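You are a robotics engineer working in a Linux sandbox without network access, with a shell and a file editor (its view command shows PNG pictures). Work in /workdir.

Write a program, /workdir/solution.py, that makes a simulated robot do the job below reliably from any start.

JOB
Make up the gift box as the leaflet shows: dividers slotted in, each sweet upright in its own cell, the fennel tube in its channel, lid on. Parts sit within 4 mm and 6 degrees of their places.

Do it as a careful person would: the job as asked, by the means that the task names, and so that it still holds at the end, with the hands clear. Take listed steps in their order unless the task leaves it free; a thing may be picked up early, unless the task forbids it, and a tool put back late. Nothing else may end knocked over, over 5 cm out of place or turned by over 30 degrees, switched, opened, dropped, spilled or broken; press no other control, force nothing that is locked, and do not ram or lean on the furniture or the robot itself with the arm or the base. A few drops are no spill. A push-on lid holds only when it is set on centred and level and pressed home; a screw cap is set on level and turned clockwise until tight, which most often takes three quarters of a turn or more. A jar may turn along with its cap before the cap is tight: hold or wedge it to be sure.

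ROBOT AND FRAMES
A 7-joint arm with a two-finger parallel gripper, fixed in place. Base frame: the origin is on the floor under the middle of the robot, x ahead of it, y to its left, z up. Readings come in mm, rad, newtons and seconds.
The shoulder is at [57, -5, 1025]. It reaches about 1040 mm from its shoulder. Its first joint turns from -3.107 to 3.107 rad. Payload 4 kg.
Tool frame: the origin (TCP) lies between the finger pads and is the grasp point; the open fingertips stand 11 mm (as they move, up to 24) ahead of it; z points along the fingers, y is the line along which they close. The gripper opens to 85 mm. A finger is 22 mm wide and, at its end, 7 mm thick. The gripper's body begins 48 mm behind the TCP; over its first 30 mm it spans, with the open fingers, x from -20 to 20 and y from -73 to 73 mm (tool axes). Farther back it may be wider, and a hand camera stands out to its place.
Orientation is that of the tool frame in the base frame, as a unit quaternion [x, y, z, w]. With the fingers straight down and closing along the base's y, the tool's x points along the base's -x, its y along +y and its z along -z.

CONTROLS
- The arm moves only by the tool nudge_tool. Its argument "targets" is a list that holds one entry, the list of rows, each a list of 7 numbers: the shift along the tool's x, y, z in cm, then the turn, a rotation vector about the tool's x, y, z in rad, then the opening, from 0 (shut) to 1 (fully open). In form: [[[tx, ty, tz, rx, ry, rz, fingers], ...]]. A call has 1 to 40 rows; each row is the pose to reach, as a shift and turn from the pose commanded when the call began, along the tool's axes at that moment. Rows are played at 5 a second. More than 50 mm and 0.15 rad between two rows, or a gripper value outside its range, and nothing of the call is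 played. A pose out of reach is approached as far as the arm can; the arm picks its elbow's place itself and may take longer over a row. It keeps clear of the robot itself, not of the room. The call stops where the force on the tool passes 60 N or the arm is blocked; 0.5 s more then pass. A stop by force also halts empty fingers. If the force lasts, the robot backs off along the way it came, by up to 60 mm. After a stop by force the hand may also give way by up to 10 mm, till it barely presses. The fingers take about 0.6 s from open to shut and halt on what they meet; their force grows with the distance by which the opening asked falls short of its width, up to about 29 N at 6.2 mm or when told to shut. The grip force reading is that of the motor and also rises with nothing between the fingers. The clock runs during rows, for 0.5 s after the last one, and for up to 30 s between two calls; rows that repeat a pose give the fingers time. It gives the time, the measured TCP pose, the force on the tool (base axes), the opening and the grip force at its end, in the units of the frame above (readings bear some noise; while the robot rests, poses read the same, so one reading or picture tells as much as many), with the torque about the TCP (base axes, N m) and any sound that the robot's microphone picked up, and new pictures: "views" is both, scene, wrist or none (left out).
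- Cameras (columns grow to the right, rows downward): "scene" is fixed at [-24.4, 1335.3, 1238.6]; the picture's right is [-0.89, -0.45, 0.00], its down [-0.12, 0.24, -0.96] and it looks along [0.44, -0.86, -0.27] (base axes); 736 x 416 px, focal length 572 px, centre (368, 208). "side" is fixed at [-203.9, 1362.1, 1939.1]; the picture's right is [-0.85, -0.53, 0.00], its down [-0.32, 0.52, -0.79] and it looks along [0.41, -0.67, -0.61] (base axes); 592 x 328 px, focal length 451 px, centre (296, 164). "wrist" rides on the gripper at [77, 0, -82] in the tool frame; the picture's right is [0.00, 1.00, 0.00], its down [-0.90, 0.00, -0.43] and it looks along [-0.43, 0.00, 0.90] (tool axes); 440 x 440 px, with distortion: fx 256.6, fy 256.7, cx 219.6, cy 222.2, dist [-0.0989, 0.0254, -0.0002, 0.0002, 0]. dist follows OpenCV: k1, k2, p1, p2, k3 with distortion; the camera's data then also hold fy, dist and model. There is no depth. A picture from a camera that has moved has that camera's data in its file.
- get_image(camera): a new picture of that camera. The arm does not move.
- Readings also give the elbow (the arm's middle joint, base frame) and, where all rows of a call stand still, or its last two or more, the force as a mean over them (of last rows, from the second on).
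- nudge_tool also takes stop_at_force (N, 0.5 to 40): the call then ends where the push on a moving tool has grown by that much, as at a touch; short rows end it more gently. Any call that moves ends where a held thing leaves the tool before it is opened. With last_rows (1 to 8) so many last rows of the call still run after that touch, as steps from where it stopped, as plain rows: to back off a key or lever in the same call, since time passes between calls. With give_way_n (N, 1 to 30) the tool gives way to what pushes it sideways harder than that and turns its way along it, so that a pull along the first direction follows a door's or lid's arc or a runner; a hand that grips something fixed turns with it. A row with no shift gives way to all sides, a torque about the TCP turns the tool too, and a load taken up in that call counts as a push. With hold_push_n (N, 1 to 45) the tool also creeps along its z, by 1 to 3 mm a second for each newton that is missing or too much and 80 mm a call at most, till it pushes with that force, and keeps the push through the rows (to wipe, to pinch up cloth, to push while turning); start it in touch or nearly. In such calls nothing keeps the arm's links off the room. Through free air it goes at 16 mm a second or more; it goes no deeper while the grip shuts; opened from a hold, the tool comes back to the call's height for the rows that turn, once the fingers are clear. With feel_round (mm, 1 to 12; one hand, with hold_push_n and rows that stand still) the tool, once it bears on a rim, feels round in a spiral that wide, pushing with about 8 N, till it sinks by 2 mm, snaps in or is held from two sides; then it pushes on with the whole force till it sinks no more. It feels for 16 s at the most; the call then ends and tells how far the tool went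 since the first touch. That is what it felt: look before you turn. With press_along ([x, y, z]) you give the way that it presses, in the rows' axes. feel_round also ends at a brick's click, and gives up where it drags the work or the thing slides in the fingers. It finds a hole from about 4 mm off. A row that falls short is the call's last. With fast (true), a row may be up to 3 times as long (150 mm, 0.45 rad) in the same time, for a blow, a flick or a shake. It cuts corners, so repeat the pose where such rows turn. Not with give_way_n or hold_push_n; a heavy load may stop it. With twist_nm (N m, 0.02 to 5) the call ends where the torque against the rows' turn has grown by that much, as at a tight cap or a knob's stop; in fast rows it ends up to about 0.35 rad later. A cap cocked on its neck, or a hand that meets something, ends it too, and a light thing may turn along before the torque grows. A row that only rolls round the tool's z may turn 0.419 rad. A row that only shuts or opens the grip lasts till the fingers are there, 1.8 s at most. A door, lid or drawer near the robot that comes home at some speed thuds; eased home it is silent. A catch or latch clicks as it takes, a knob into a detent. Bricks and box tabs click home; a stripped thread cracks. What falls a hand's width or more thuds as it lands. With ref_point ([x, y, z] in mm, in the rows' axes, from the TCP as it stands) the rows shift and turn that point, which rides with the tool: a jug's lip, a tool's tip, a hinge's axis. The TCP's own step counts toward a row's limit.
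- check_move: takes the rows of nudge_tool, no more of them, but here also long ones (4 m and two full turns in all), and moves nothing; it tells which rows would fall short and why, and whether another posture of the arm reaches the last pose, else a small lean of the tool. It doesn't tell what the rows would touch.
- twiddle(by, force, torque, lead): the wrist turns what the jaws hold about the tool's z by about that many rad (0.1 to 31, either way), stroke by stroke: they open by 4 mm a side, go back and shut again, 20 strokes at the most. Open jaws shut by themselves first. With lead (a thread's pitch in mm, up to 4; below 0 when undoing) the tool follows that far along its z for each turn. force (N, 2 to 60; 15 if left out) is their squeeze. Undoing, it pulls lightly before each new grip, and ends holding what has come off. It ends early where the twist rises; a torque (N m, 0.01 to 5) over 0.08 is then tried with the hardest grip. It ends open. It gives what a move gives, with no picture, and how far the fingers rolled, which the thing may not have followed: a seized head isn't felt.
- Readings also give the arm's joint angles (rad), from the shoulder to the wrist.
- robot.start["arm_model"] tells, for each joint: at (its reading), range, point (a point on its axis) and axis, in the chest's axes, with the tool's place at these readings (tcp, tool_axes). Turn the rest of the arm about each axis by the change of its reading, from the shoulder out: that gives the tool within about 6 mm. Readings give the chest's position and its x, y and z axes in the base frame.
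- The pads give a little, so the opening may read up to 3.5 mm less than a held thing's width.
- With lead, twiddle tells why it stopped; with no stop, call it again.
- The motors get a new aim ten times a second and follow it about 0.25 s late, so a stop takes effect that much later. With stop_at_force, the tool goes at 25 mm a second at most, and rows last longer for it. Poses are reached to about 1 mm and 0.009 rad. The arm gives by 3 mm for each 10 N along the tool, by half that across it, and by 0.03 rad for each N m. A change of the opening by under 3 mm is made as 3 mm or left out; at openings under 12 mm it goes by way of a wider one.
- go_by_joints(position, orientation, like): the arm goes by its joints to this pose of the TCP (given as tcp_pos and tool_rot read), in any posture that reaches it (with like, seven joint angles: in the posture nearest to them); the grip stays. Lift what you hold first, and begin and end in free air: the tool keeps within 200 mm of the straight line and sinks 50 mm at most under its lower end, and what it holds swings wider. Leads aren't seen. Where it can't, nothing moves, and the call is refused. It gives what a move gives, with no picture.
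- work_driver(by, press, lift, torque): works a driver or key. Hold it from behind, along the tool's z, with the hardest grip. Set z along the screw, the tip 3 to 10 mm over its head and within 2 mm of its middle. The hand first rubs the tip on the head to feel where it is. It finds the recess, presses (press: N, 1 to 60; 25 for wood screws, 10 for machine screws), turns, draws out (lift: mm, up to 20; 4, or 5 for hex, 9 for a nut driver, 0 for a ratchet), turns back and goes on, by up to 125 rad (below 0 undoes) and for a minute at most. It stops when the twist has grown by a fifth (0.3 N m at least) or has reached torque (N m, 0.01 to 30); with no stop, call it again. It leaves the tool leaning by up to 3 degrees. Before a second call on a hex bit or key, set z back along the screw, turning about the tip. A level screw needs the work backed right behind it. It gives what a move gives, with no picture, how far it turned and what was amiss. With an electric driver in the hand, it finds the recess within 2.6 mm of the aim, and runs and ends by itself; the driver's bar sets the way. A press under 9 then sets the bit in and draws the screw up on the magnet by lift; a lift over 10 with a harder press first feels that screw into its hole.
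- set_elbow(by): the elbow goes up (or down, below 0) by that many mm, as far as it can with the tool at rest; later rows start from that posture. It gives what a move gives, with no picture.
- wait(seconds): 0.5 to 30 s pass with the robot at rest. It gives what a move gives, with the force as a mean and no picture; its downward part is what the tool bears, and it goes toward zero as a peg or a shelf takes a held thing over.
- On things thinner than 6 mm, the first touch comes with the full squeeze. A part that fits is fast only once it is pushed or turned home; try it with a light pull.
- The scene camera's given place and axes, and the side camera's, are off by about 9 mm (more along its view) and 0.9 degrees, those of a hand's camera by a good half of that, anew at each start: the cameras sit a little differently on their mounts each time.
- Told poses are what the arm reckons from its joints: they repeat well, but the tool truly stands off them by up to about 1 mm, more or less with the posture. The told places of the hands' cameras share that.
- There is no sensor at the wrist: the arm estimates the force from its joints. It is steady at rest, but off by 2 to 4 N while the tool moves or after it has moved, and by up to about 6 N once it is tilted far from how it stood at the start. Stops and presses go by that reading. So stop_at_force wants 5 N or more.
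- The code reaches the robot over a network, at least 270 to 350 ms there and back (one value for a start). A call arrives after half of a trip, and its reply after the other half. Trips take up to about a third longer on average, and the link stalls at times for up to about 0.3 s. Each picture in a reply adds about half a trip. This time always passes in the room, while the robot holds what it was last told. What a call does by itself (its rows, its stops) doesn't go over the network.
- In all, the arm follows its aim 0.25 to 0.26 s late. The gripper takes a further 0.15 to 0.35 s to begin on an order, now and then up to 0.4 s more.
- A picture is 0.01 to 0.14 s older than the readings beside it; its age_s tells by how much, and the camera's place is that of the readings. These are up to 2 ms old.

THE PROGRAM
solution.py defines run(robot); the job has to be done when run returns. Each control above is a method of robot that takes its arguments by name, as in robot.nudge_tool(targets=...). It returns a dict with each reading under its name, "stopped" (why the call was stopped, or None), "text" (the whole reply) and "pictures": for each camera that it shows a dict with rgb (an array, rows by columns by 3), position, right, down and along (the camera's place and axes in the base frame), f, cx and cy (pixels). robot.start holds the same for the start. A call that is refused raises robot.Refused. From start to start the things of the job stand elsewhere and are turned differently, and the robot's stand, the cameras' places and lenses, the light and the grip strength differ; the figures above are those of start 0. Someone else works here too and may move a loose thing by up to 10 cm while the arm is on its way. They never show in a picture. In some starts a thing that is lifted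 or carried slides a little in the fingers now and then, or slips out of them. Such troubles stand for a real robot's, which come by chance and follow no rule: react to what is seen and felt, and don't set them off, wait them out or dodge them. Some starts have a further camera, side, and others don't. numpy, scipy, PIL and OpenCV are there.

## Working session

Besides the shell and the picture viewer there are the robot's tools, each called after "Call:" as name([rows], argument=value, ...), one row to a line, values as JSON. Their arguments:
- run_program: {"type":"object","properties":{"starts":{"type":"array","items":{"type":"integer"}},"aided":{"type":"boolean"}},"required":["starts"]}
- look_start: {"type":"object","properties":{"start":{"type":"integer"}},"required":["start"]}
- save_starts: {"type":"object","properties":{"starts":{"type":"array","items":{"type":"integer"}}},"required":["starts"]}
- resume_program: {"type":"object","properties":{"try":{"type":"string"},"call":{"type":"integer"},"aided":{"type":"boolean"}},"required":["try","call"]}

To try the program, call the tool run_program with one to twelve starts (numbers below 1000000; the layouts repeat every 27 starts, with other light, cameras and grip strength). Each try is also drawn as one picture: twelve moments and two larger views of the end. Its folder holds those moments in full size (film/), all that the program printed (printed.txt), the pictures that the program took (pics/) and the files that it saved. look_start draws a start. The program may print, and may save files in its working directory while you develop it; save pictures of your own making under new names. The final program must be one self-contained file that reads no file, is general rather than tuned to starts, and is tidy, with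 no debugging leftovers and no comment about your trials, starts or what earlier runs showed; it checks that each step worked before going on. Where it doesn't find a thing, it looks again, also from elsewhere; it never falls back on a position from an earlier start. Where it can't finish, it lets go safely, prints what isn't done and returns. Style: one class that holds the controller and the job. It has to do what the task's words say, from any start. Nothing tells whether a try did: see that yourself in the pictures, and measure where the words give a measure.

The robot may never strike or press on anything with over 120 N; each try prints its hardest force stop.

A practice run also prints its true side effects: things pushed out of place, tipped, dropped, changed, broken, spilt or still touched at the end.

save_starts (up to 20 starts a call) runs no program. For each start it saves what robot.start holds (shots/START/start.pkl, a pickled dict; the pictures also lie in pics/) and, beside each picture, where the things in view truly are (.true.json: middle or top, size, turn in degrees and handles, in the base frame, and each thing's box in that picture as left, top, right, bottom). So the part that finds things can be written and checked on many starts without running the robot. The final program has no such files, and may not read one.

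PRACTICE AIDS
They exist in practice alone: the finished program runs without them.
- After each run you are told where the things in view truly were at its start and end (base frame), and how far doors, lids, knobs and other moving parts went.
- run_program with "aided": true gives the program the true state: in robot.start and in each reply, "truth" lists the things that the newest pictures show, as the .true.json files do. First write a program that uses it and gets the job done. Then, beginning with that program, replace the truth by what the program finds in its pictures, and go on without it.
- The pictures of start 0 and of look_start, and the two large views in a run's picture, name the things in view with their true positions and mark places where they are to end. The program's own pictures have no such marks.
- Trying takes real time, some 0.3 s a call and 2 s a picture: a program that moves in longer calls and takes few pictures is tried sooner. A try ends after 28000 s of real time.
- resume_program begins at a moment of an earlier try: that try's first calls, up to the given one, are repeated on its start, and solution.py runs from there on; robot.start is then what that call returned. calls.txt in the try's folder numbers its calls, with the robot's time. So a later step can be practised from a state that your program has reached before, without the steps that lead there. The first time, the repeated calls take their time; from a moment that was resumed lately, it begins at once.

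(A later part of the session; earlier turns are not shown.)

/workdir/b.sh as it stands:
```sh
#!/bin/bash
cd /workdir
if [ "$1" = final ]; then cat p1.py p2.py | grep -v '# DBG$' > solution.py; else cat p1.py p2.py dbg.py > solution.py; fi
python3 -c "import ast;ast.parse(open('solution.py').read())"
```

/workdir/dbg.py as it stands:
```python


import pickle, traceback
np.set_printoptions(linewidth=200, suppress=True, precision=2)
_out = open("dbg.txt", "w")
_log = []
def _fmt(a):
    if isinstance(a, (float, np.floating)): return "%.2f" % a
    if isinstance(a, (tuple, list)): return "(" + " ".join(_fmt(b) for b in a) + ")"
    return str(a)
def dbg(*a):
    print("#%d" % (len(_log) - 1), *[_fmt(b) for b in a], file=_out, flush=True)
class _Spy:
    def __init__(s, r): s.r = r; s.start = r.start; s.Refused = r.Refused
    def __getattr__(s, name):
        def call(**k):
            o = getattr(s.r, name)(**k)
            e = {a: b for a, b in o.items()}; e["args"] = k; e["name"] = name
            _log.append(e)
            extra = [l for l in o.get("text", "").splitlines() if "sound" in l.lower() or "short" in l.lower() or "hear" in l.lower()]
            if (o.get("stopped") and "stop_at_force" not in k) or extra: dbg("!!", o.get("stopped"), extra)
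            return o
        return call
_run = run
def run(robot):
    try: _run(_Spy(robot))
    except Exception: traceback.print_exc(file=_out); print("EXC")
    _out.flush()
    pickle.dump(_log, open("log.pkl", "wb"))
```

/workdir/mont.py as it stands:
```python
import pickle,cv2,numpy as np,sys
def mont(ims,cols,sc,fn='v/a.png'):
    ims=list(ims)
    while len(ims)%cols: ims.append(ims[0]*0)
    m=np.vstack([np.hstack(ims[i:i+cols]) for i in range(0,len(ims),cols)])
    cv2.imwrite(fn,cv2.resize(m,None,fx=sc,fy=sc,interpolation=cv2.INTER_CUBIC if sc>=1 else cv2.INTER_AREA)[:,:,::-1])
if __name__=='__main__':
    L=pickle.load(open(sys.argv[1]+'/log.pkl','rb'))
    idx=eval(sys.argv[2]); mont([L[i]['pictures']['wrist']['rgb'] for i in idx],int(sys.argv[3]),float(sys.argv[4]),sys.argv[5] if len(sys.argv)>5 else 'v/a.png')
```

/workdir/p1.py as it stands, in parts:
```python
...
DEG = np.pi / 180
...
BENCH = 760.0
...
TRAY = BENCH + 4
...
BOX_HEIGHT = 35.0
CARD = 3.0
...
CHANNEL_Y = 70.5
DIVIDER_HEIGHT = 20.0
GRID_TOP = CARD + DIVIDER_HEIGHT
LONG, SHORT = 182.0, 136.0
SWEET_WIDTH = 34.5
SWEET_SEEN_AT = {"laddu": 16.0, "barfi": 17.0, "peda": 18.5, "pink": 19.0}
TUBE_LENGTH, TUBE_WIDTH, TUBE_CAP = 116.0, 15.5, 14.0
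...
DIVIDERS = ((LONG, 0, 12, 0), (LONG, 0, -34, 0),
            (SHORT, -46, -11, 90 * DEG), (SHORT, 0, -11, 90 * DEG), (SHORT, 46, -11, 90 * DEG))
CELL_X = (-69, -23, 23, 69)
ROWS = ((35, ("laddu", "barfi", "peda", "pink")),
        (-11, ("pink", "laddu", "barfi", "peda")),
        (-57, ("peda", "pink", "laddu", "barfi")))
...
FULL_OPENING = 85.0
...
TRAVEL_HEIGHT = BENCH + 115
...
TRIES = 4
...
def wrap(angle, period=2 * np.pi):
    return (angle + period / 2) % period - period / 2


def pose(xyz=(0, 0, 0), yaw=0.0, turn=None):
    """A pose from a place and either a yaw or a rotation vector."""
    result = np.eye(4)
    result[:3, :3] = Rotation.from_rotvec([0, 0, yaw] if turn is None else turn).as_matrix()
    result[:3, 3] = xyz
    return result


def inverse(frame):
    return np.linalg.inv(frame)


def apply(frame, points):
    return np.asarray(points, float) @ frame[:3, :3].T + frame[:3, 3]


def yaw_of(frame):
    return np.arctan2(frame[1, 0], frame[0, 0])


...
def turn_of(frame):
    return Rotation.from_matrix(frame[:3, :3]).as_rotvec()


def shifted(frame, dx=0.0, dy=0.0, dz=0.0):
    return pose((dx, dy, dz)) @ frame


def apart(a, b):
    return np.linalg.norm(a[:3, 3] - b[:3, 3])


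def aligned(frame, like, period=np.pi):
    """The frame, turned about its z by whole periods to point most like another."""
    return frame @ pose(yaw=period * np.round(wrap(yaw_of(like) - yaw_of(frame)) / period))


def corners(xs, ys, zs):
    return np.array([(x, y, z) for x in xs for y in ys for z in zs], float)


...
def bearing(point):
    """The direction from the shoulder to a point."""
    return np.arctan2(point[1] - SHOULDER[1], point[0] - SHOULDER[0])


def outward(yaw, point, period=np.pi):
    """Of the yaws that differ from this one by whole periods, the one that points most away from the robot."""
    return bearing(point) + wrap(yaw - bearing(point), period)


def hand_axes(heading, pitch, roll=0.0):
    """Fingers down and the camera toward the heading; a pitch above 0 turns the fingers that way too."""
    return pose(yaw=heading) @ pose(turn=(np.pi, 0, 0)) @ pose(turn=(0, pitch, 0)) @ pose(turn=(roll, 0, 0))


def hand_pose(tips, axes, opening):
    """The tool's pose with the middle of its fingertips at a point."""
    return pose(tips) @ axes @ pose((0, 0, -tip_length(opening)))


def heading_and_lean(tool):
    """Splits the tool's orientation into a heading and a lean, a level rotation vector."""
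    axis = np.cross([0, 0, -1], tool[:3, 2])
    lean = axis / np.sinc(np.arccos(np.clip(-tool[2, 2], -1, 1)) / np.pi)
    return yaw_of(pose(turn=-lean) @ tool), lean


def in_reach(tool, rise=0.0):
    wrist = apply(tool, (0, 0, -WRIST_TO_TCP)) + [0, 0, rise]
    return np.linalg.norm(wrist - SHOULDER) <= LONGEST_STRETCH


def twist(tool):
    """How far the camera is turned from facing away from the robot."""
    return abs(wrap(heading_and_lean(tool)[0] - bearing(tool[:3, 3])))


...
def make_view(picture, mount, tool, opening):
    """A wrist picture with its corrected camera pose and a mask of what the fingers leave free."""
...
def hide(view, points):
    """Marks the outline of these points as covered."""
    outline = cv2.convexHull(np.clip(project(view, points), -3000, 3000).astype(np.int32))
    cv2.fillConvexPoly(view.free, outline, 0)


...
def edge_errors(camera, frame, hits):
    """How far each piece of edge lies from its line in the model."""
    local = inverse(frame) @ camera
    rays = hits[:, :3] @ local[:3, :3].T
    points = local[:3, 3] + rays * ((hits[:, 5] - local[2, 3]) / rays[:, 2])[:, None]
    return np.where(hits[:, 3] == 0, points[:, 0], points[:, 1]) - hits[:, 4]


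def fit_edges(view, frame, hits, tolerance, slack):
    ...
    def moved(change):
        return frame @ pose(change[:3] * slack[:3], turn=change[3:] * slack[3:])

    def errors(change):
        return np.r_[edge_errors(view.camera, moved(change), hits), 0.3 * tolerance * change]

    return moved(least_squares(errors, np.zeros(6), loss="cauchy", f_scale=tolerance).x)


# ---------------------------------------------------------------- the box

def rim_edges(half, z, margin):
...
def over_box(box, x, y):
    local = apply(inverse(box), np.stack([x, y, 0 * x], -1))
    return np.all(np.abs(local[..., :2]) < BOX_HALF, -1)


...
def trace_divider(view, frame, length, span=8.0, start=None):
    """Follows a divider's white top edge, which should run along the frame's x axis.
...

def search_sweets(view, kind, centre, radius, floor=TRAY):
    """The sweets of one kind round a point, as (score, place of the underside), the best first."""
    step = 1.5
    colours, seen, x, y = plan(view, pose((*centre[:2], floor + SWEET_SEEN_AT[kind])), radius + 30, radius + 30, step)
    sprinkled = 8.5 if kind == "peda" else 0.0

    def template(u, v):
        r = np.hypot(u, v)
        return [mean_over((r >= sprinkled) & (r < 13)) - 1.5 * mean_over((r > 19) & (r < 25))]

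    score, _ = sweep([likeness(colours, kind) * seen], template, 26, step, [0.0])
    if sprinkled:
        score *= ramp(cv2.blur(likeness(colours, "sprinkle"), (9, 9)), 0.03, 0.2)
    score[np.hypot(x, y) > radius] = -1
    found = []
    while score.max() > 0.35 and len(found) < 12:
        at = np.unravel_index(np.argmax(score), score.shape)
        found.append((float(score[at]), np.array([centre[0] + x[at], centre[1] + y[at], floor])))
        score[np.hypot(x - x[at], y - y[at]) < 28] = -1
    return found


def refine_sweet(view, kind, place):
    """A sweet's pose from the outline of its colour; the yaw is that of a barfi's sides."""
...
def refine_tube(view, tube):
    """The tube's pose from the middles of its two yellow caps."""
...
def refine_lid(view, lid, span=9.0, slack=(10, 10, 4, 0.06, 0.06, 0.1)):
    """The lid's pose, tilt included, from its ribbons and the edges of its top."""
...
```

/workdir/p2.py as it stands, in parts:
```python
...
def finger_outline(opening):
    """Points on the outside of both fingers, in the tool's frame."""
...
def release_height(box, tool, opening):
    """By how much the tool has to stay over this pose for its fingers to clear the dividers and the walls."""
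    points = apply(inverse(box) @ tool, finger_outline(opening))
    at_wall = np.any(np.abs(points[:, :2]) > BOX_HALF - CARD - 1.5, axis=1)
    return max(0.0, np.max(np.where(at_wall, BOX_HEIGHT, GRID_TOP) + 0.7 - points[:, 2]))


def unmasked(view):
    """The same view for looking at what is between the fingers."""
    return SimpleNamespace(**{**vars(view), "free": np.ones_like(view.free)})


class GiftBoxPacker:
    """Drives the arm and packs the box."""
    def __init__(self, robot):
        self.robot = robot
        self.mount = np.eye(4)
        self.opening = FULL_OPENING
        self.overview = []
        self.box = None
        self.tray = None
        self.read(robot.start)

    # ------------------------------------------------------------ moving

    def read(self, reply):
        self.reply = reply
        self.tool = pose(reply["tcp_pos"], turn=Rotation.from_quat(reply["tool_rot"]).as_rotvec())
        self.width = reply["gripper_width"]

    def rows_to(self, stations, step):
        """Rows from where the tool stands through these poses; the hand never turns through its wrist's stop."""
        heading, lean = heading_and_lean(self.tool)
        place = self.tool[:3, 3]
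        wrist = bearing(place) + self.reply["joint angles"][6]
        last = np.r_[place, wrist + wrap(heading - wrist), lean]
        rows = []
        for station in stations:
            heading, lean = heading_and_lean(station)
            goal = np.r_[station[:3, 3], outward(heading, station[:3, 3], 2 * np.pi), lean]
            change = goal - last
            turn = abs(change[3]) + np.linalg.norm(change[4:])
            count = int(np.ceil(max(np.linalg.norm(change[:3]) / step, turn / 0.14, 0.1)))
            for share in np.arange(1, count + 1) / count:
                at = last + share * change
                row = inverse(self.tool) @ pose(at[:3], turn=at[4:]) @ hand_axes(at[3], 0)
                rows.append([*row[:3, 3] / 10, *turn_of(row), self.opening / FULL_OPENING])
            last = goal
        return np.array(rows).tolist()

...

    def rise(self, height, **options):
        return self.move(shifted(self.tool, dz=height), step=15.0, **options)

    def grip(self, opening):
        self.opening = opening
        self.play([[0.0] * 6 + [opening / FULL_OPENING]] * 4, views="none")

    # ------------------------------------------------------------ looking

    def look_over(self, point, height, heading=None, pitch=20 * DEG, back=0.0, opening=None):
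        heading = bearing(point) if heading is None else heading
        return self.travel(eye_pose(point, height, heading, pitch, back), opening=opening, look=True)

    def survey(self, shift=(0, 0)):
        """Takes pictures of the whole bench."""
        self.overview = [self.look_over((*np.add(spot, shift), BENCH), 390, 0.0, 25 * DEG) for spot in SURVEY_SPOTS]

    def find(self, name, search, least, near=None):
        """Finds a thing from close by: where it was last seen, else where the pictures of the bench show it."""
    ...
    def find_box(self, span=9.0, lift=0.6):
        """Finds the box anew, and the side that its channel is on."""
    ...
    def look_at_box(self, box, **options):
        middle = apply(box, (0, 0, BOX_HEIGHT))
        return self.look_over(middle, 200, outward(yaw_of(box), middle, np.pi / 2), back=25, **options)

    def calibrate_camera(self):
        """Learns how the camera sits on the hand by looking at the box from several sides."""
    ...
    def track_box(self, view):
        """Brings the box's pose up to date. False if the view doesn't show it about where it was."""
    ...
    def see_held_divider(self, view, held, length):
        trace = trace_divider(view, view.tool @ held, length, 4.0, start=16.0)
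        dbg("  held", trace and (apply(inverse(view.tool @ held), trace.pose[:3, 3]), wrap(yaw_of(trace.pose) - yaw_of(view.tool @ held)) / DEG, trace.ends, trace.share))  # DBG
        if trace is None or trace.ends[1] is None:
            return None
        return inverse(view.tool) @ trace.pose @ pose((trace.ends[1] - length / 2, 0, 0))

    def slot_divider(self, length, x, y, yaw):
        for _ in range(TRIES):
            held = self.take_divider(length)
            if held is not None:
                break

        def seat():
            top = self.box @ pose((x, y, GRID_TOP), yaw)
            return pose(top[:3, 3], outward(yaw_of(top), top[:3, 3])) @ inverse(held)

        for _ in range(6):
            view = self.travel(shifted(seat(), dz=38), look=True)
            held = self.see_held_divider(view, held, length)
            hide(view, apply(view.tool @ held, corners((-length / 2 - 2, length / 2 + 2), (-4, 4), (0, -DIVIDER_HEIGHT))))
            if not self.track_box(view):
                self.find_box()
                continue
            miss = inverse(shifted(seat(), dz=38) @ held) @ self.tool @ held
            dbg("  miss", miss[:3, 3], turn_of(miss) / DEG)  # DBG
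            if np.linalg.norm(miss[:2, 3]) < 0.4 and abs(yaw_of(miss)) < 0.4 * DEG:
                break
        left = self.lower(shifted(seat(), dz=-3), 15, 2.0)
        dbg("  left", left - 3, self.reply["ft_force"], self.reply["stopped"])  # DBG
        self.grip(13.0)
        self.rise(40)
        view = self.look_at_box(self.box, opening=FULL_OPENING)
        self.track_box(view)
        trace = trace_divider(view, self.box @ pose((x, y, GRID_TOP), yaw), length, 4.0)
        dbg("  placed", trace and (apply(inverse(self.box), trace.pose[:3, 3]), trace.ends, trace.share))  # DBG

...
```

```bash
cd /workdir && python3 - <<'E'
s=open('p1.py').read()
s=s.replace("GRID_TOP = CARD + DIVIDER_HEIGHT","FLOOR = 4.0\nGRID_TOP = FLOOR + DIVIDER_HEIGHT")
old=s[s.index("    def errors(change):\n        return np.r_[edge_errors(view.camera, moved"):s.index("# ---------------------------------------------------------------- the box")]
new='''    def errors(change):
        misfit = edge_errors(view.camera, moved(change), hits) / tolerance
        return np.r_[np.sign(misfit) * np.sqrt(np.log1p(misfit ** 2)), 1.5 * change]

    return moved(least_squares(errors, np.zeros(6)).x)


'''
s=s.replace(old,new)
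s=s.replace("SWEET_WIDTH = 34.5","SWEET_WIDTH = 34.5\nSWEET_GRIPPED_AT = 16.0")
s=s.replace('''def search_sweets(view, kind, centre, radius, floor=TRAY):
    """The sweets of one kind round a point, as (score, place of the underside), the best first."""''','''def search_sweets(view, kind, centre, radius):
    """The sweets of one kind round a point, as (score, pose of the underside), the best first."""''')
s=s.replace("floor + SWEET_SEEN_AT[kind])), radius + 30","TRAY + SWEET_SEEN_AT[kind])), radius + 30")
s=s.replace("np.array([centre[0] + x[at], centre[1] + y[at], floor])))","pose((centre[0] + x[at], centre[1] + y[at], TRAY))))")
open('p1.py','w').write(s)

s=open('p2.py').read()
s=s.replace('''        self.tray = None
        self.read(robot.start)
''','''        self.read(robot.start)
        self.aim = self.tool
        self.tray = None
''')
old=s[s.index("    def rows_to("):s.index("    # ------------------------------------------------------------ looking")]
new='''    def path(self, stations, step):
        """Poses from the present aim through the stations; the hand never turns through its wrist's stop."""
        heading, lean = heading_and_lean(self.aim)
        wrist = bearing(self.aim[:3, 3]) + self.reply["joint angles"][6]
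        last = np.r_[self.aim[:3, 3], wrist + wrap(heading - wrist), lean]
        poses = []
        for station in stations:
            heading, lean = heading_and_lean(station)
            goal = np.r_[station[:3, 3], outward(heading, station[:3, 3], 2 * np.pi), lean]
            change = goal - last
            turn = abs(change[3]) + np.linalg.norm(change[4:])
            count = int(np.ceil(max(np.linalg.norm(change[:3]) / step, turn / 0.14, 0.1)))
            for share in np.arange(1, count + 1) / count:
                at = last + share * change
                poses.append(pose(at[:3], turn=at[4:]) @ hand_axes(at[3], 0))
            last = goal
        return poses

    def play(self, poses, look=False, pressing=False, **options):
        """Plays poses as rows, and keeps track of the pose that the arm aims at, which it only nearly reaches."""
        for first in range(0, len(poses), 40):
            batch = poses[first:first + 40]
            steps = [inverse(self.aim) @ each for each in batch]
            rows = [[*step[:3, 3] / 10, *turn_of(step), self.opening / FULL_OPENING] for step in steps]
            views = "wrist" if look and first + 40 >= len(poses) else "none"
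            self.read(self.robot.nudge_tool(targets=[np.array(rows).tolist()], views=views, **options))
            if self.reply["stopped"]:
                self.aim = self.tool
                return False
            error = inverse(batch[-1]) @ self.tool
            small = np.linalg.norm(error[:3, 3]) < 2 and np.linalg.norm(turn_of(error)) < 1 * DEG
            share = 0.0 if pressing else 0.25 if small else 1.0
            self.aim = batch[-1] @ pose(share * error[:3, 3], turn=share * turn_of(error))
        return True

    def move(self, *stations, opening=None, step=45.0, look=False):
        """Moves through free air. With look, gives the wrist camera's view from the end."""
        if opening is not None:
            self.opening = opening
        for _ in range(2):
            poses = self.path(stations, step)
            if self.play(poses + poses[-1:] * (2 if look else 1), look):
                return self.view() if look else None
            stations = (shifted(self.aim, dz=20), stations[-1])
        raise RuntimeError(f"the arm was stopped on its way: {self.reply['stopped']}")

    def travel(self, target, **options):
        """Moves by way of a safe height."""
        stations = [target]
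        if np.linalg.norm((target - self.aim)[:2, 3]) > 30:
            stations = [shifted(end, dz=TRAVEL_HEIGHT - end[2, 3]) for end in (self.aim, target)
                        if end[2, 3] < TRAVEL_HEIGHT - 5] + stations
        return self.move(*stations, **options)

    def lower(self, target, force, step=3.0):
        """Goes to a pose gently, till it is there or meets something. Gives the height that is left."""
        self.play(self.path([target], step), pressing=True, stop_at_force=force)
        return self.tool[2, 3] - target[2, 3]

    def rise(self, height, **options):
        return self.move(shifted(self.aim, dz=height), step=12.0, **options)

    def grip(self, opening):
        self.opening = opening
        self.play([self.aim] * 4, pressing=True)

    def grip_lightly(self, width):
        """Shuts on a delicate thing of about that width with a few newtons. False if it isn't there."""
        asked = width - 2.6
        for _ in range(4):
            self.grip(asked)
            force = self.reply["finger_force"]
            dbg("  grip", asked, self.width, force)  # DBG
            if 3 <= force <= 7:
                return True
            self.grip(asked + 7)
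            asked += np.clip((force - 5) / 4, -1.5, 2.0)
        return False

'''
s=s.replace(old,new)
s=s.replace('''    def look_over(self,''','''    def view(self):
        return make_view(self.reply["pictures"]["wrist"], self.mount, self.tool, self.width)

    def look_over(self,''')
old=s[s.index("        for _ in range(6):\n            view = self.travel(shifted(seat()"):]
new='''        def askew(height):
            """Off the seat, so that the divider's ends pass the rim with room to spare."""
            top = seat() @ held
            if length == LONG:
                top = top @ pose(yaw=-12 * DEG * np.sign(wrap(yaw_of(top) - bearing(top[:3, 3]))))
            else:
                top = pose(3 * self.box[:3, 1]) @ top
            return shifted(top, dz=height) @ inverse(held)

        for _ in range(6):
            before = seat()
            view = self.travel(shifted(before, dz=40), look=True)
            held = self.see_held_divider(view, held, length)
            hide(view, apply(view.tool @ held, corners((-length / 2 - 2, length / 2 + 2), (-4, 4), (0, -DIVIDER_HEIGHT))))
            if not self.track_box(view):
                self.find_box()
            elif apart(before, seat()) < 0.6:
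                break
        self.move(askew(37))
        left = self.lower(askew(24), 8)
        self.move(shifted(seat(), dz=24), step=3.0)
        left = self.lower(shifted(seat(), dz=-6), 12, 2.0) - 6
        dbg("  left", left, self.reply["ft_force"], self.reply["stopped"])  # DBG
        self.grip(13.0)
        self.rise(40)
        view = self.look_at_box(self.box, opening=FULL_OPENING)
        self.track_box(view)
        trace = trace_divider(view, self.box @ pose((x, y, GRID_TOP), yaw), length, 4.0)
        dbg("  placed", trace and (apply(inverse(self.box), trace.pose[:3, 3]), trace.ends, trace.share))  # DBG

    # ------------------------------------------------------------ the sweets

    def loose_sweets(self, view, kind, centre, radius):
        return [(score, sweet) for score, sweet in search_sweets(view, kind, centre, radius)
                if not over_box(self.box, sweet[0, 3], sweet[1, 3])]

    def set_down_pose(self, cell, held):
        """The best pose to let a held sweet go at, and its cost: mostly the height that the sweet has to drop."""
        choices = []
        for quarter in range(4):
            tool = self.box @ pose((*cell, FLOOR), quarter * np.pi / 2) @ inverse(held)
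            drop = release_height(self.box, tool, SWEET_WIDTH + 4)
            awkward = not in_reach(tool, 45) or twist(tool) > 100 * DEG
            choices.append((drop + twist(tool) + 100 * awkward, shifted(tool, dz=drop)))
        return min(choices, key=lambda choice: choice[0])

    def plan_sweet_grasp(self, sweet, kind, cell, others):
        """The grasp that keeps the fingers off the other sweets and suits the cell."""
        choices = []
        for pitch in np.array([12, 18, 24, 30]) * DEG:
            held = inverse(hand_pose((0, 0, SWEET_GRIPPED_AT), hand_axes(0, pitch), SWEET_WIDTH))
            cost = self.set_down_pose(cell, held)[0]
            for turn in np.arange(0, 360, 90 if kind == "barfi" else 15) * DEG:
                tool = sweet @ pose(yaw=turn) @ inverse(held)
                tips = apply(tool, finger_outline(44)[:30])
                gap = min((np.linalg.norm((tips - other)[:, :2], axis=1).min() - SWEET_WIDTH / 2
                           for other in others), default=99)
                awkward = not in_reach(tool, 45) or twist(tool) > 100 * DEG
                choices.append((cost + 2 * twist(tool) + 3 * max(0, 8 - gap) + 100 * awkward, tool, held))
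        return min(choices, key=lambda choice: choice[0])[1:]

    def take_sweet(self, kind, cell):
        """Lifts a sweet off the tray. Gives its underside's pose in the tool's frame, or None."""
        def search(view, centre, radius):
            return max(self.loose_sweets(view, kind, centre, radius), key=lambda entry: entry[0],
                       default=(0.0, pose(centre)))

        _, sweet = self.find(f"a {kind}", search, 0.76, self.tray)
        self.tray = sweet[:3, 3]
        view = self.look_over(sweet[:3, 3], 185, pitch=15 * DEG, opening=FULL_OPENING)
        sweet = refine_sweet(view, kind, sweet[:3, 3])
        if sweet is None:
            return None
        others = [other[:3, 3] for each in SWEET_SEEN_AT for score, other in search_sweets(view, each, sweet[:3, 3], 75)
                  if score > 0.55 and apart(other, sweet) > 20]
        grasp, held = self.plan_sweet_grasp(sweet, kind, cell, others)
        dbg("sweet", kind, sweet[:3, 3], yaw_of(sweet) / DEG, len(others), np.array(heading_and_lean(grasp)[0]) / DEG, np.linalg.norm(heading_and_lean(grasp)[1]) / DEG)  # DBG
        self.move(shifted(grasp, dz=24), opening=44.0)
        if self.lower(grasp, 7) > 2 or not self.grip_lightly(SWEET_WIDTH):
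            self.rise(40, opening=44.0)
            return None
        self.rise(35)
        return held

    def place_sweet(self, kind, cell):
        for _ in range(TRIES):
            held = self.take_sweet(kind, cell)
            if held is not None:
                break
        release = self.set_down_pose(cell, held)[1]
        view = self.travel(shifted(release, dz=BENCH + 45 - (release @ held)[2, 3]), look=True)
        seen = refine_sweet(unmasked(view), kind, (view.tool @ held)[:3, 3])
        dbg("  held", None if seen is None else (inverse(view.tool @ held) @ seen)[:3, 3], self.width, self.reply["finger_force"])  # DBG
        ok = self.track_box(view)
        cost, release = self.set_down_pose(cell, held)
        left = self.lower(release, 7)
        dbg("  set", ok, "drop", (release @ held)[2, 3] - BENCH - FLOOR, "left", left, self.reply["ft_force"], self.reply["stopped"])  # DBG
        self.grip(SWEET_WIDTH + 4)
        self.rise(30)
        view = self.look_at_box(self.box, opening=FULL_OPENING)
        self.track_box(view)
        seen = refine_sweet(view, kind, apply(self.box, (*cell, FLOOR)))
        dbg("  placed", None if seen is None else (apply(inverse(self.box), seen[:3, 3])[:2] - cell, wrap(yaw_of(seen) - yaw_of(self.box), np.pi / 2) / DEG))  # DBG

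    # ------------------------------------------------------------ the tube

    def lay_tube(self):
        _, tube = self.find("the fennel tube", search_tube, 0.65, self.tray)
        view = self.look_over(tube[:3, 3], 175, outward(yaw_of(tube), tube[:3, 3]), 15 * DEG, opening=FULL_OPENING)
        tube = refine_tube(view, tube)
        choices = []
        for pitch in np.arange(0, 25, 4) * DEG:
            for roll in np.arange(-20, 21, 2) * DEG:
                axes = hand_axes(outward(yaw_of(tube), tube[:3, 3]), pitch, roll)
                tool = hand_pose(tube[:3, 3] + 4 * axes[:3, 2], axes, TUBE_WIDTH)
                choices.append((pitch + abs(roll) + 100 * (not in_reach(tool, 40)), tool, pitch))
        _, grasp, pitch = min(choices, key=lambda choice: choice[0])
        dbg("tube", tube[:3, 3], yaw_of(tube) / DEG, heading_and_lean(grasp)[1] / DEG)  # DBG
        self.move(shifted(grasp, dz=25), opening=25.0)
        left = self.lower(grasp, 7)
        dbg("  left", left, self.reply["ft_force"], self.reply["stopped"])  # DBG
        self.grip_lightly(TUBE_WIDTH)
        self.rise(40)
        place = self.box @ pose((0, CHANNEL_Y, FLOOR + TUBE_WIDTH / 2))
        choices = []
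        for roll in np.arange(-20, 21, 2) * DEG:
            axes = hand_axes(outward(yaw_of(place), place[:3, 3]), pitch, roll)
            tool = hand_pose(place[:3, 3] + 4 * axes[:3, 2], axes, TUBE_WIDTH)
            choices.append((abs(roll) + 100 * (not in_reach(tool, 60)), tool))
        tool = min(choices, key=lambda choice: choice[0])[1]
        held = inverse(tool) @ aligned(place, tool)
        view = self.travel(shifted(tool, dz=50), look=True)
        seen = refine_tube(unmasked(view), view.tool @ held)
        dbg("  held", None if seen is None else (inverse(view.tool @ held) @ seen)[:3, 3], self.width, self.reply["finger_force"])  # DBG
        ok = self.track_box(view)
        tool = aligned(self.box @ pose((0, CHANNEL_Y, FLOOR + TUBE_WIDTH / 2)), tool) @ inverse(held)
        drop = release_height(self.box, tool, TUBE_WIDTH + 5)
        left = self.lower(shifted(tool, dz=drop), 7)
        dbg("  set", ok, "drop", drop, "left", left, self.reply["ft_force"], self.reply["stopped"])  # DBG
        self.grip(TUBE_WIDTH + 5)
        self.rise(30)
        place = self.box @ pose((0, CHANNEL_Y, FLOOR + TUBE_WIDTH / 2))
        view = self.look_over(place[:3, 3], 200, outward(yaw_of(place), place[:3, 3]), opening=FULL_OPENING)
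        self.track_box(view)
        seen = refine_tube(view, place)
        dbg("  placed", None if seen is None else apply(inverse(self.box), seen[:3, 3]))  # DBG

    # ------------------------------------------------------------ the lid

    def close_lid(self):
        view, lid = self.find("the lid", search_lid, 0.6)
        lid = refine_lid(view, lid).pose
        dbg("lid", lid[:3, 3], turn_of(lid) / DEG)  # DBG
        choices = []
        for pitch in np.arange(10, 42, 2) * DEG:
            for turn in np.arange(0, 360, 10) * DEG:
                held = inverse(hand_pose((0, 0, 2 + 11 * np.sin(pitch)), hand_axes(turn, pitch), 32))
                tool = lid @ inverse(held)
                seats = [self.box @ pose((0, 0, BOX_HEIGHT + CARD), half) @ inverse(held) for half in (0, np.pi)]
                seat = min(seats, key=twist)
                awkward = (not in_reach(tool, 50)) + (not in_reach(seat, 40)) + (twist(tool) > 100 * DEG)
                choices.append((4 * pitch + twist(tool) + twist(seat) + 100 * awkward, tool, pitch, turn))
        cost, grasp, pitch, turn = min(choices, key=lambda choice: choice[0])
        dbg("  grasp", cost, pitch / DEG, turn / DEG)  # DBG
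        self.travel(shifted(grasp, dz=30), opening=55.0)
        left = self.lower(grasp, 7)
        dbg("  left", left, self.reply["ft_force"], self.reply["stopped"])  # DBG
        self.grip(0.0)
        held = inverse(self.tool) @ lid
        dbg("  grip", self.width, self.reply["finger_force"])  # DBG
        view = self.rise(50, look=True)
        for _ in range(2):
            fit = refine_lid(view, view.tool @ held)
            dbg("  held", fit and ((inverse(view.tool @ held) @ fit.pose)[:3, 3], turn_of(inverse(view.tool @ held) @ fit.pose) / DEG, len(fit.hits)), self.width)  # DBG
            if fit:
                held = inverse(view.tool) @ fit.pose
            seat = min((self.box @ pose((0, 0, BOX_HEIGHT + CARD), half) @ inverse(held) for half in (0, np.pi)), key=twist)
            view = self.travel(shifted(seat, dz=25), look=True)
        left = self.lower(shifted(seat, dz=-10), 20, 1.5) - 10
        dbg("  left", left, self.reply["ft_force"], self.reply["stopped"], self.reply["text"])  # DBG
        self.grip(50)
        self.rise(40)
        view = self.look_at_box(self.box, opening=FULL_OPENING)
        fit = refine_lid(view, self.box @ pose((0, 0, BOX_HEIGHT + CARD)))
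        dbg("  placed", fit and ((inverse(self.box) @ fit.pose)[:3, 3], turn_of(inverse(self.box) @ fit.pose) / DEG, len(fit.hits)))  # DBG

    def run(self):
        self.survey()
        self.calibrate_camera()
        for divider in DIVIDERS:
            self.slot_divider(*divider)
        for y, kinds in ROWS:
            for x, kind in zip(CELL_X, kinds):
                self.place_sweet(kind, np.array([x, y]))
        self.lay_tube()
        self.close_lid()


def run(robot):
    GiftBoxPacker(robot).run()
'''
s=s.replace(old,new)
open('p2.py','w').write(s)
E
./b.sh
```

```text
(no output)
```

Call:
run_program(starts=[6], aided=true)

```text
start 6: the program ran to its end; ended at 682 s after 260 calls; force stops 0; side effects: none; picture: runs/008_start6/film.png
truly, at the start (base frame, mm): open gift box middle [602.0, 78.0, 777.0], turned 5.0 degrees; long divider middle [614.0, 358.0, 778.0], turned 2.0 degrees; long divider middle [615.0, 333.0, 778.0], turned 2.0 degrees; short divider middle [616.0, 308.0, 778.0], turned 2.0 degrees; short divider middle [617.0, 283.0, 778.0], turned 2.0 degrees; short divider middle [618.0, 258.0, 778.0], turned 2.0 degrees; gift box lid middle [608.0, 481.0, 786.0], turned -88.0 degrees; orange laddu middle [502.0, -92.0, 778.0], turned -96.0 degrees; orange laddu middle [495.0, -156.0, 778.0], turned -96.0 degrees; orange laddu middle [488.0, -219.0, 778.0], turned -96.0 degrees; pistachio barfi middle [553.0, -98.0, 778.0], turned -96.0 degrees; pistachio barfi middle [547.0, -161.0, 778.0], turned -96.0 degrees; pistachio barfi middle [540.0, -225.0, 778.0], turned -96.0 degrees; brown peda middle [605.0, -103.0, 778.0], turned -96.0 degrees; brown peda middle [598.0, -167.0, 778.0], turned -96.0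 degrees; brown peda middle [591.0, -230.0, 778.0], turned -96.0 degrees
truly, at the end (base frame, mm): open gift box middle [602.0, 78.0, 777.0], turned 5.0 degrees; long divider middle [605.0, 44.0, 774.0], turned 5.0 degrees; long divider middle [601.0, 90.0, 774.0], turned 5.0 degrees; short divider middle [603.0, 67.0, 774.0], turned 95.0 degrees; short divider middle [557.0, 63.0, 774.0], turned 95.0 degrees; short divider middle [648.0, 71.0, 774.0], turned 95.0 degrees; gift box lid middle [602.0, 78.0, 797.0], turned -175.0 degrees; orange laddu middle [531.0, 108.0, 778.0], turned -85.0 degrees; orange laddu middle [578.0, 65.0, 778.0], turned -73.0 degrees; orange laddu middle [629.0, 24.0, 778.0], turned -147.0 degrees; pistachio barfi middle [575.0, 111.0, 778.0], turned -85.0 degrees; pistachio barfi middle [625.0, 69.0, 778.0], turned -85.0 degrees; pistachio barfi middle [676.0, 27.0, 778.0], turned -86.0 degrees; brown peda middle [623.0, 114.0, 778.0], turned -84.0 degrees; brown peda middle [669.0, 73.0, 778.0], turned -70.0 degrees; brown peda middle [538.0, 15.0, 778.0], turned -69.0 degrees
```

```bash
cd /workdir && grep -v -e track -e find -e trace runs/008_start6/dbg.txt | cut -c1-170
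```

```text
#4 box [601.8   74.78 757.72] 4.56 0.55
#9 calib 5 [-1.11 -0.61 -2.38] [-0.11 -0.52 -0.15] [601.78  78.1  760.  ] 4.65 0.13
#16   held ([-0.   0.1  0. ] -0.23 (None 91.13) 1.00)
#20   left -0.40 (-3.50 0.60 11.60) None
#23   placed ([-0.   11.68 24.  ] (-91.07 91.11) 1.00)
#30   held ([-0.    0.55  0.  ] 0.10 (None 91.09) 1.00)
#31   held ([ 0.   -0.03  0.  ] -0.07 (None 90.80) 1.00)
#35   left 0.20 (0.00 1.20 1.10) stopped in row 15: the force on the tool changed by as much as was asked; the commanded pose now lies on the row's line, as far along as 
#38   placed ([ -0. -34.  24.] (-91.71 90.59) 0.90)
#45   held ([ 0.    0.18 -0.  ] -0.13 (None 68.73) 1.00)
#46   held ([-0.    0.23 -0.  ] -0.02 (None 67.87) 1.00)
#50   left -0.00 (-0.90 -0.50 -0.80) stopped in row 16: the force on the tool changed by as much as was asked; the commanded pose now lies on the row's line, as far along
#53   placed ([-45.74 -11.    24.  ] (-68.07 67.80) 0.98)
#60   held ([-0.   -0.09  0.  ] -0.10 (None 68.79) 1.00)
#61   held ([ 0.   -0.09  0.  ] 0.02 (None 68.04) 1.00)
#65   left -0.10 (-4.70 -1.00 9.80) None
#68   placed ([ -0.31 -11.    24.  ] (-67.77 67.64) 1.00)
#75   held ([ 0.   -0.06  0.  ] 0.05 (None 68.62) 1.00)
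#79   left -0.20 (-2.00 -2.30 9.00) None
#82   placed ([ 45.63 -11.    24.  ] (-67.96 68.11) 1.00)
#84 sweet laddu [501.56 -91.75 764.  ] 9.08 2 -5.92 12.00
#87   grip 31.90 33.90 4.00
#89   held [6.39 0.6  0.01] 33.90 3.90
#90   set True drop 6.54 left -0.52 (0.90 -0.40 0.10) None
#93   placed ([0.55 0.27] 9.55)
#95 sweet barfi [553.83 -98.46 764.  ] -6.81 3 -6.81 12.00
#98   grip 31.90 34.30 7.00
#100   held [-1.01 -0.12  0.01] 34.30 7.70
#101   set True drop 6.54 left -0.42 (-0.90 0.30 2.00) None
#104   placed ([-1.07 -0.21] 0.26)
#106 sweet peda [ 604.82 -103.22  764.  ] 23.13 3 -6.87 12.00
#109   grip 31.90 34.30 6.70
#111   held [ 7.13  0.72 -0.01] 34.30 7.30
#112   set True drop 6.54 left -0.12 (-1.40 0.30 -0.20) None
#115   placed ([ 1.56 -0.22] -6.43)
#119 sweet pink [ 566.76 -105.43  764.  ] 37.35 2 -7.65 12.00
#122   grip 31.90 34.30 6.40
#124   held None 34.30 6.30
#125   set True drop 6.54 left -0.42 (0.80 -0.60 -1.20) None
#128   placed ([-0.3 -0.1] -25.60)
#130 sweet pink [ 650.01 -172.82  764.  ] -39.82 2 -9.82 12.00
#133   grip 31.90 34.30 4.50
#135   held None 34.30 4.30
#136   set True drop 6.54 left 0.58 (-2.00 0.50 0.40) None
#139   placed ([ 0.5  -1.87] 21.13)
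#145 sweet laddu [ 494.67 -155.68  764.  ] 28.55 2 -16.45 12.00
#148   grip 31.90 33.60 3.20
#150   held [ 5.9  -0.14  0.01] 33.60 3.50
#151   set True drop 6.54 left 0.28 (0.90 0.20 0.00) None
#154   placed ([-1.71  0.05] 23.42)
#156 sweet barfi [ 547.16 -161.92  764.  ] -6.27 2 -6.27 12.00
#159   grip 31.90 34.30 5.00
#161   held [-0.67  0.26 -0.  ] 34.30 5.40
#162   set True drop 6.54 left -0.82 (-0.30 0.20 0.20) None
#165   placed ([ 0.05 -0.56] 0.84)
#167 sweet peda [ 598.09 -166.85  764.  ] 20.39 1 -24.61 12.00
#170   grip 31.90 34.30 7.00
#172   held [7.79 0.68 0.01] 34.30 7.00
#173   set True drop 6.54 left -0.52 (-0.20 0.50 0.80) None
#176   placed None
#178 sweet peda [ 591.31 -230.5   764.  ] 19.80 2 -25.20 12.00
#181   grip 31.90 34.30 7.20
#183   grip 32.45 34.30 5.40
#185   held [ 1.    0.22 -0.  ] 34.30 5.80
#186   set True drop 17.54 left -0.12 (-1.10 1.30 1.10) None
#189   placed ([-0.02 -0.45] 0.21)
#191 sweet pink [ 643.05 -236.46  764.  ] 44.74 0 -15.26 12.00
#194   grip 31.90 33.90 3.90
#196   held [ 1.26 -0.37 -0.01] 33.90 3.90
#197   set True drop 6.54 left -0.32 (-1.20 2.30 0.50) None
#200   placed ([-0.43 -1.29] -2.86)
#206 sweet laddu [ 487.94 -219.23  764.  ] 26.27 1 -33.73 12.00
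#209   grip 31.90 33.90 5.60
#211   held [ 0.67 -0.13  0.  ] 33.90 5.50
#212   set True drop 6.54 left 0.08 (-0.60 0.70 -1.20) None
#215   placed ([-0.01  1.39] 10.66)
#217 sweet barfi [ 540.17 -225.79  764.  ] -5.91 0 -5.91 12.00
#220   grip 31.90 34.30 5.20
#222   held [-0.95  0.12 -0.  ] 34.30 5.80
#223   set False drop 17.54 left -0.22 (-1.90 0.90 1.50) None
#226   placed ([ 1.11 -0.23] 0.75)
#232 tube [ 692.47 -176.78  771.75] 83.90 [0. 0. 0.]
#234   left 0.09 (-1.40 1.30 -0.30) None
#235   grip 12.90 15.70 15.90
#237   grip 14.90 15.70 1.60
#239   grip 14.05 15.70 16.30
#241   grip 16.05 16.10 0.10
#244   held None 22.80 0.10
#245   set True drop 27.80 left -0.20 (-0.90 1.00 -0.70) None
#248   placed None
#249 lid [608.33 481.67 786.32] [-0.02  0.29 92.39]
#249   grasp 1.66 10.00 0.00
#251   left 0.19 (-0.60 2.00 -1.50) None
#252   grip 34.60 24.40
#253   held ([-0.56 -0.04  0.64] [-0.21  0.12 -0.03] 74) 34.60
#254   held ([-0.44 -0.13  0.01] [-0.12 -0.22 -0.05] 75) 34.60
#256   left -0.42 (-5.40 -0.30 15.40) None time: 674.9
tcp_pos: [599.0, 77.6, 824.5]
tool_rot: [0.995, 0.042, 0.087, -0.005]
ft_force: [-5.4, -0.3, 15.4]
ft_torque: [-0.31, 0.01, -0.04]
gripper_width: 34.6
finger_force: 24.4
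joint angles: [0.108, 0.691, -0.058, 1.658, 0.077, 0.62, -0.124]
elbow: [327.0, 24.1, 1349.1]
joints allow a turn about the tool's z of: [3.84, -4.014]
chest position: [-0.7, -0.1, 1024.9]
chest axes: [[1.0, 0.0, 0.0004], [0.0, 1.0, 0.0001], [-0.0004, -0.0001, 1.0]]
#259   placed ([ 0.37  0.11 37.66] [-0.01  0.    0.17] 109)
```

View /workdir/runs/008_start6/film.png

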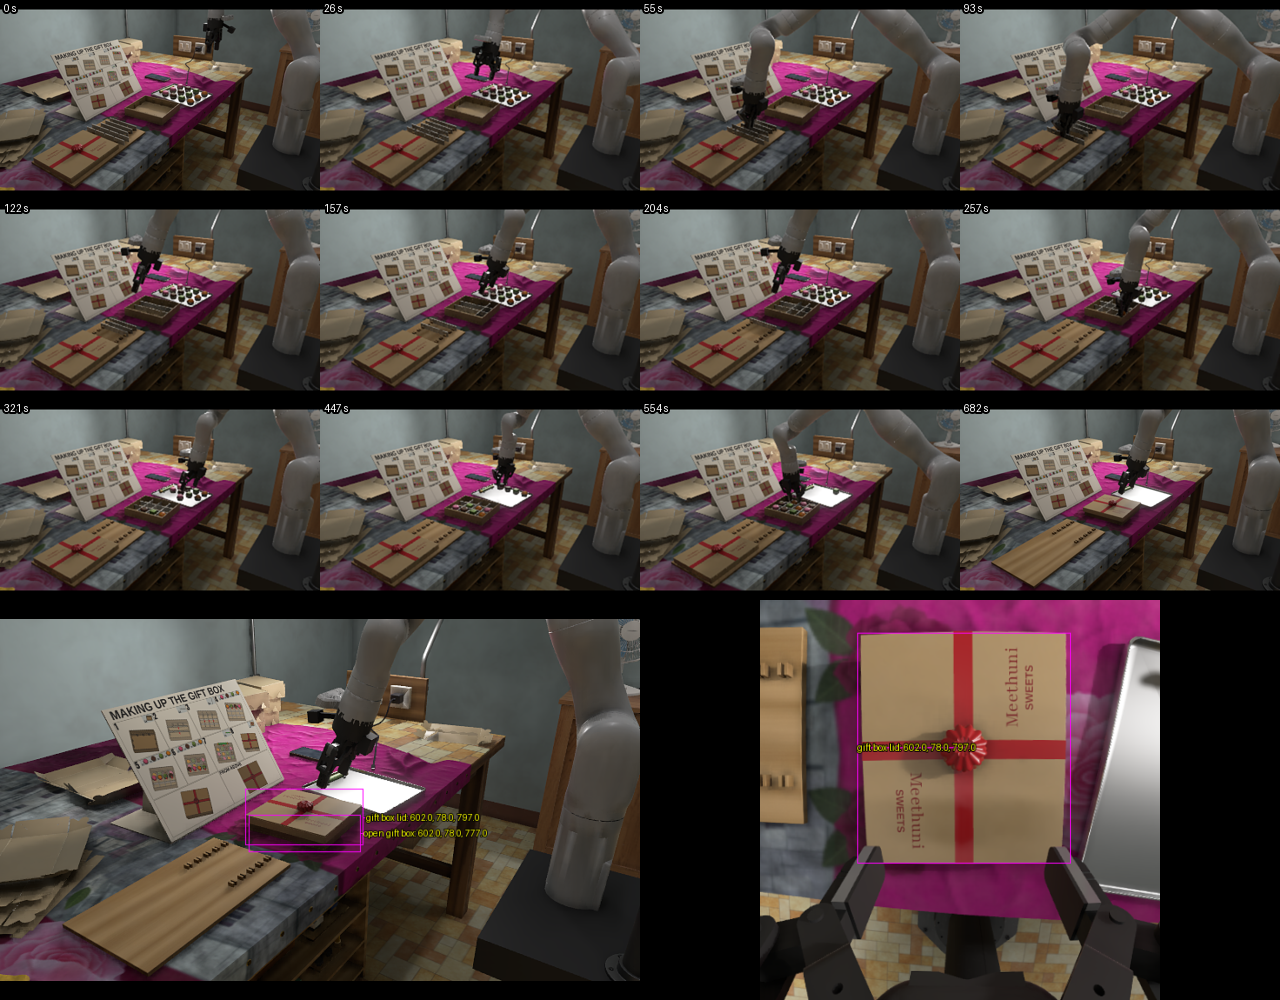

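```bash
cd /workdir && python3 mont.py runs/008_start6 "[89,111,124,176,222,226]" 3 1.0
```

```text
(no output)
```

View /workdir/v/a.png

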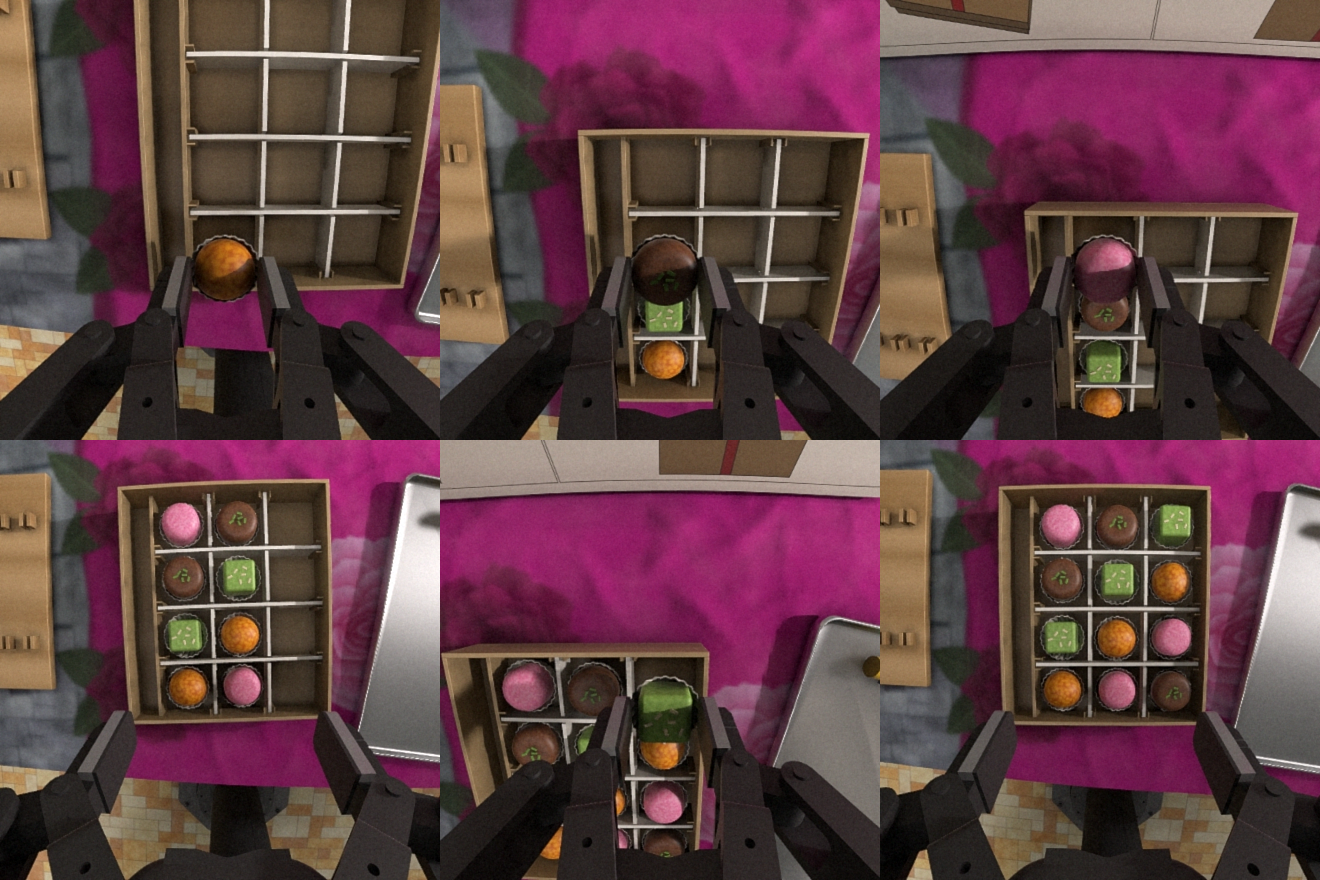

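```bash
cd /workdir && python3 - <<'E'
s=open('p2.py').read()
s=s.replace("        self.grip_lightly(TUBE_WIDTH)\n","        self.grip(TUBE_WIDTH - 2)\n        dbg('  grip', self.width, self.reply['finger_force'])  # DBG\n")
s=s.replace("asked = width - 2.6","asked = width - 2.2").replace("if 3 <= force <= 7:","if 2 <= force <= 6.8:").replace("(force - 5) / 4","(force - 4.2) / 4")
s=s.replace('''self.reply["stopped"], self.reply["text"])  # DBG
''','''self.reply["stopped"])  # DBG
        self.lower(shifted(seat, dz=-25), 30, 1.5)  # DBG
        dbg("  hard", (self.tool - seat)[:3, 3], self.reply["ft_force"], self.reply["stopped"], [k for k in self.reply])  # DBG
        self.play([self.aim] * 15, hold_push_n=45)  # DBG
        dbg("  hard", (self.tool - seat)[:3, 3], self.reply["ft_force"], self.reply["stopped"])  # DBG
        self.move(shifted(seat, dz=8), step=3, look=True)  # DBG
        dbg("  pull", (self.tool - seat)[:3, 3], self.reply["ft_force"], self.reply["truth"][0]["foot_top_z"])  # DBG
        self.lower(shifted(seat, dz=-10), 20, 1.5)  # DBG
''')
open('p2.py','w').write(s)
E
./b.sh
```

```text
(no output)
```

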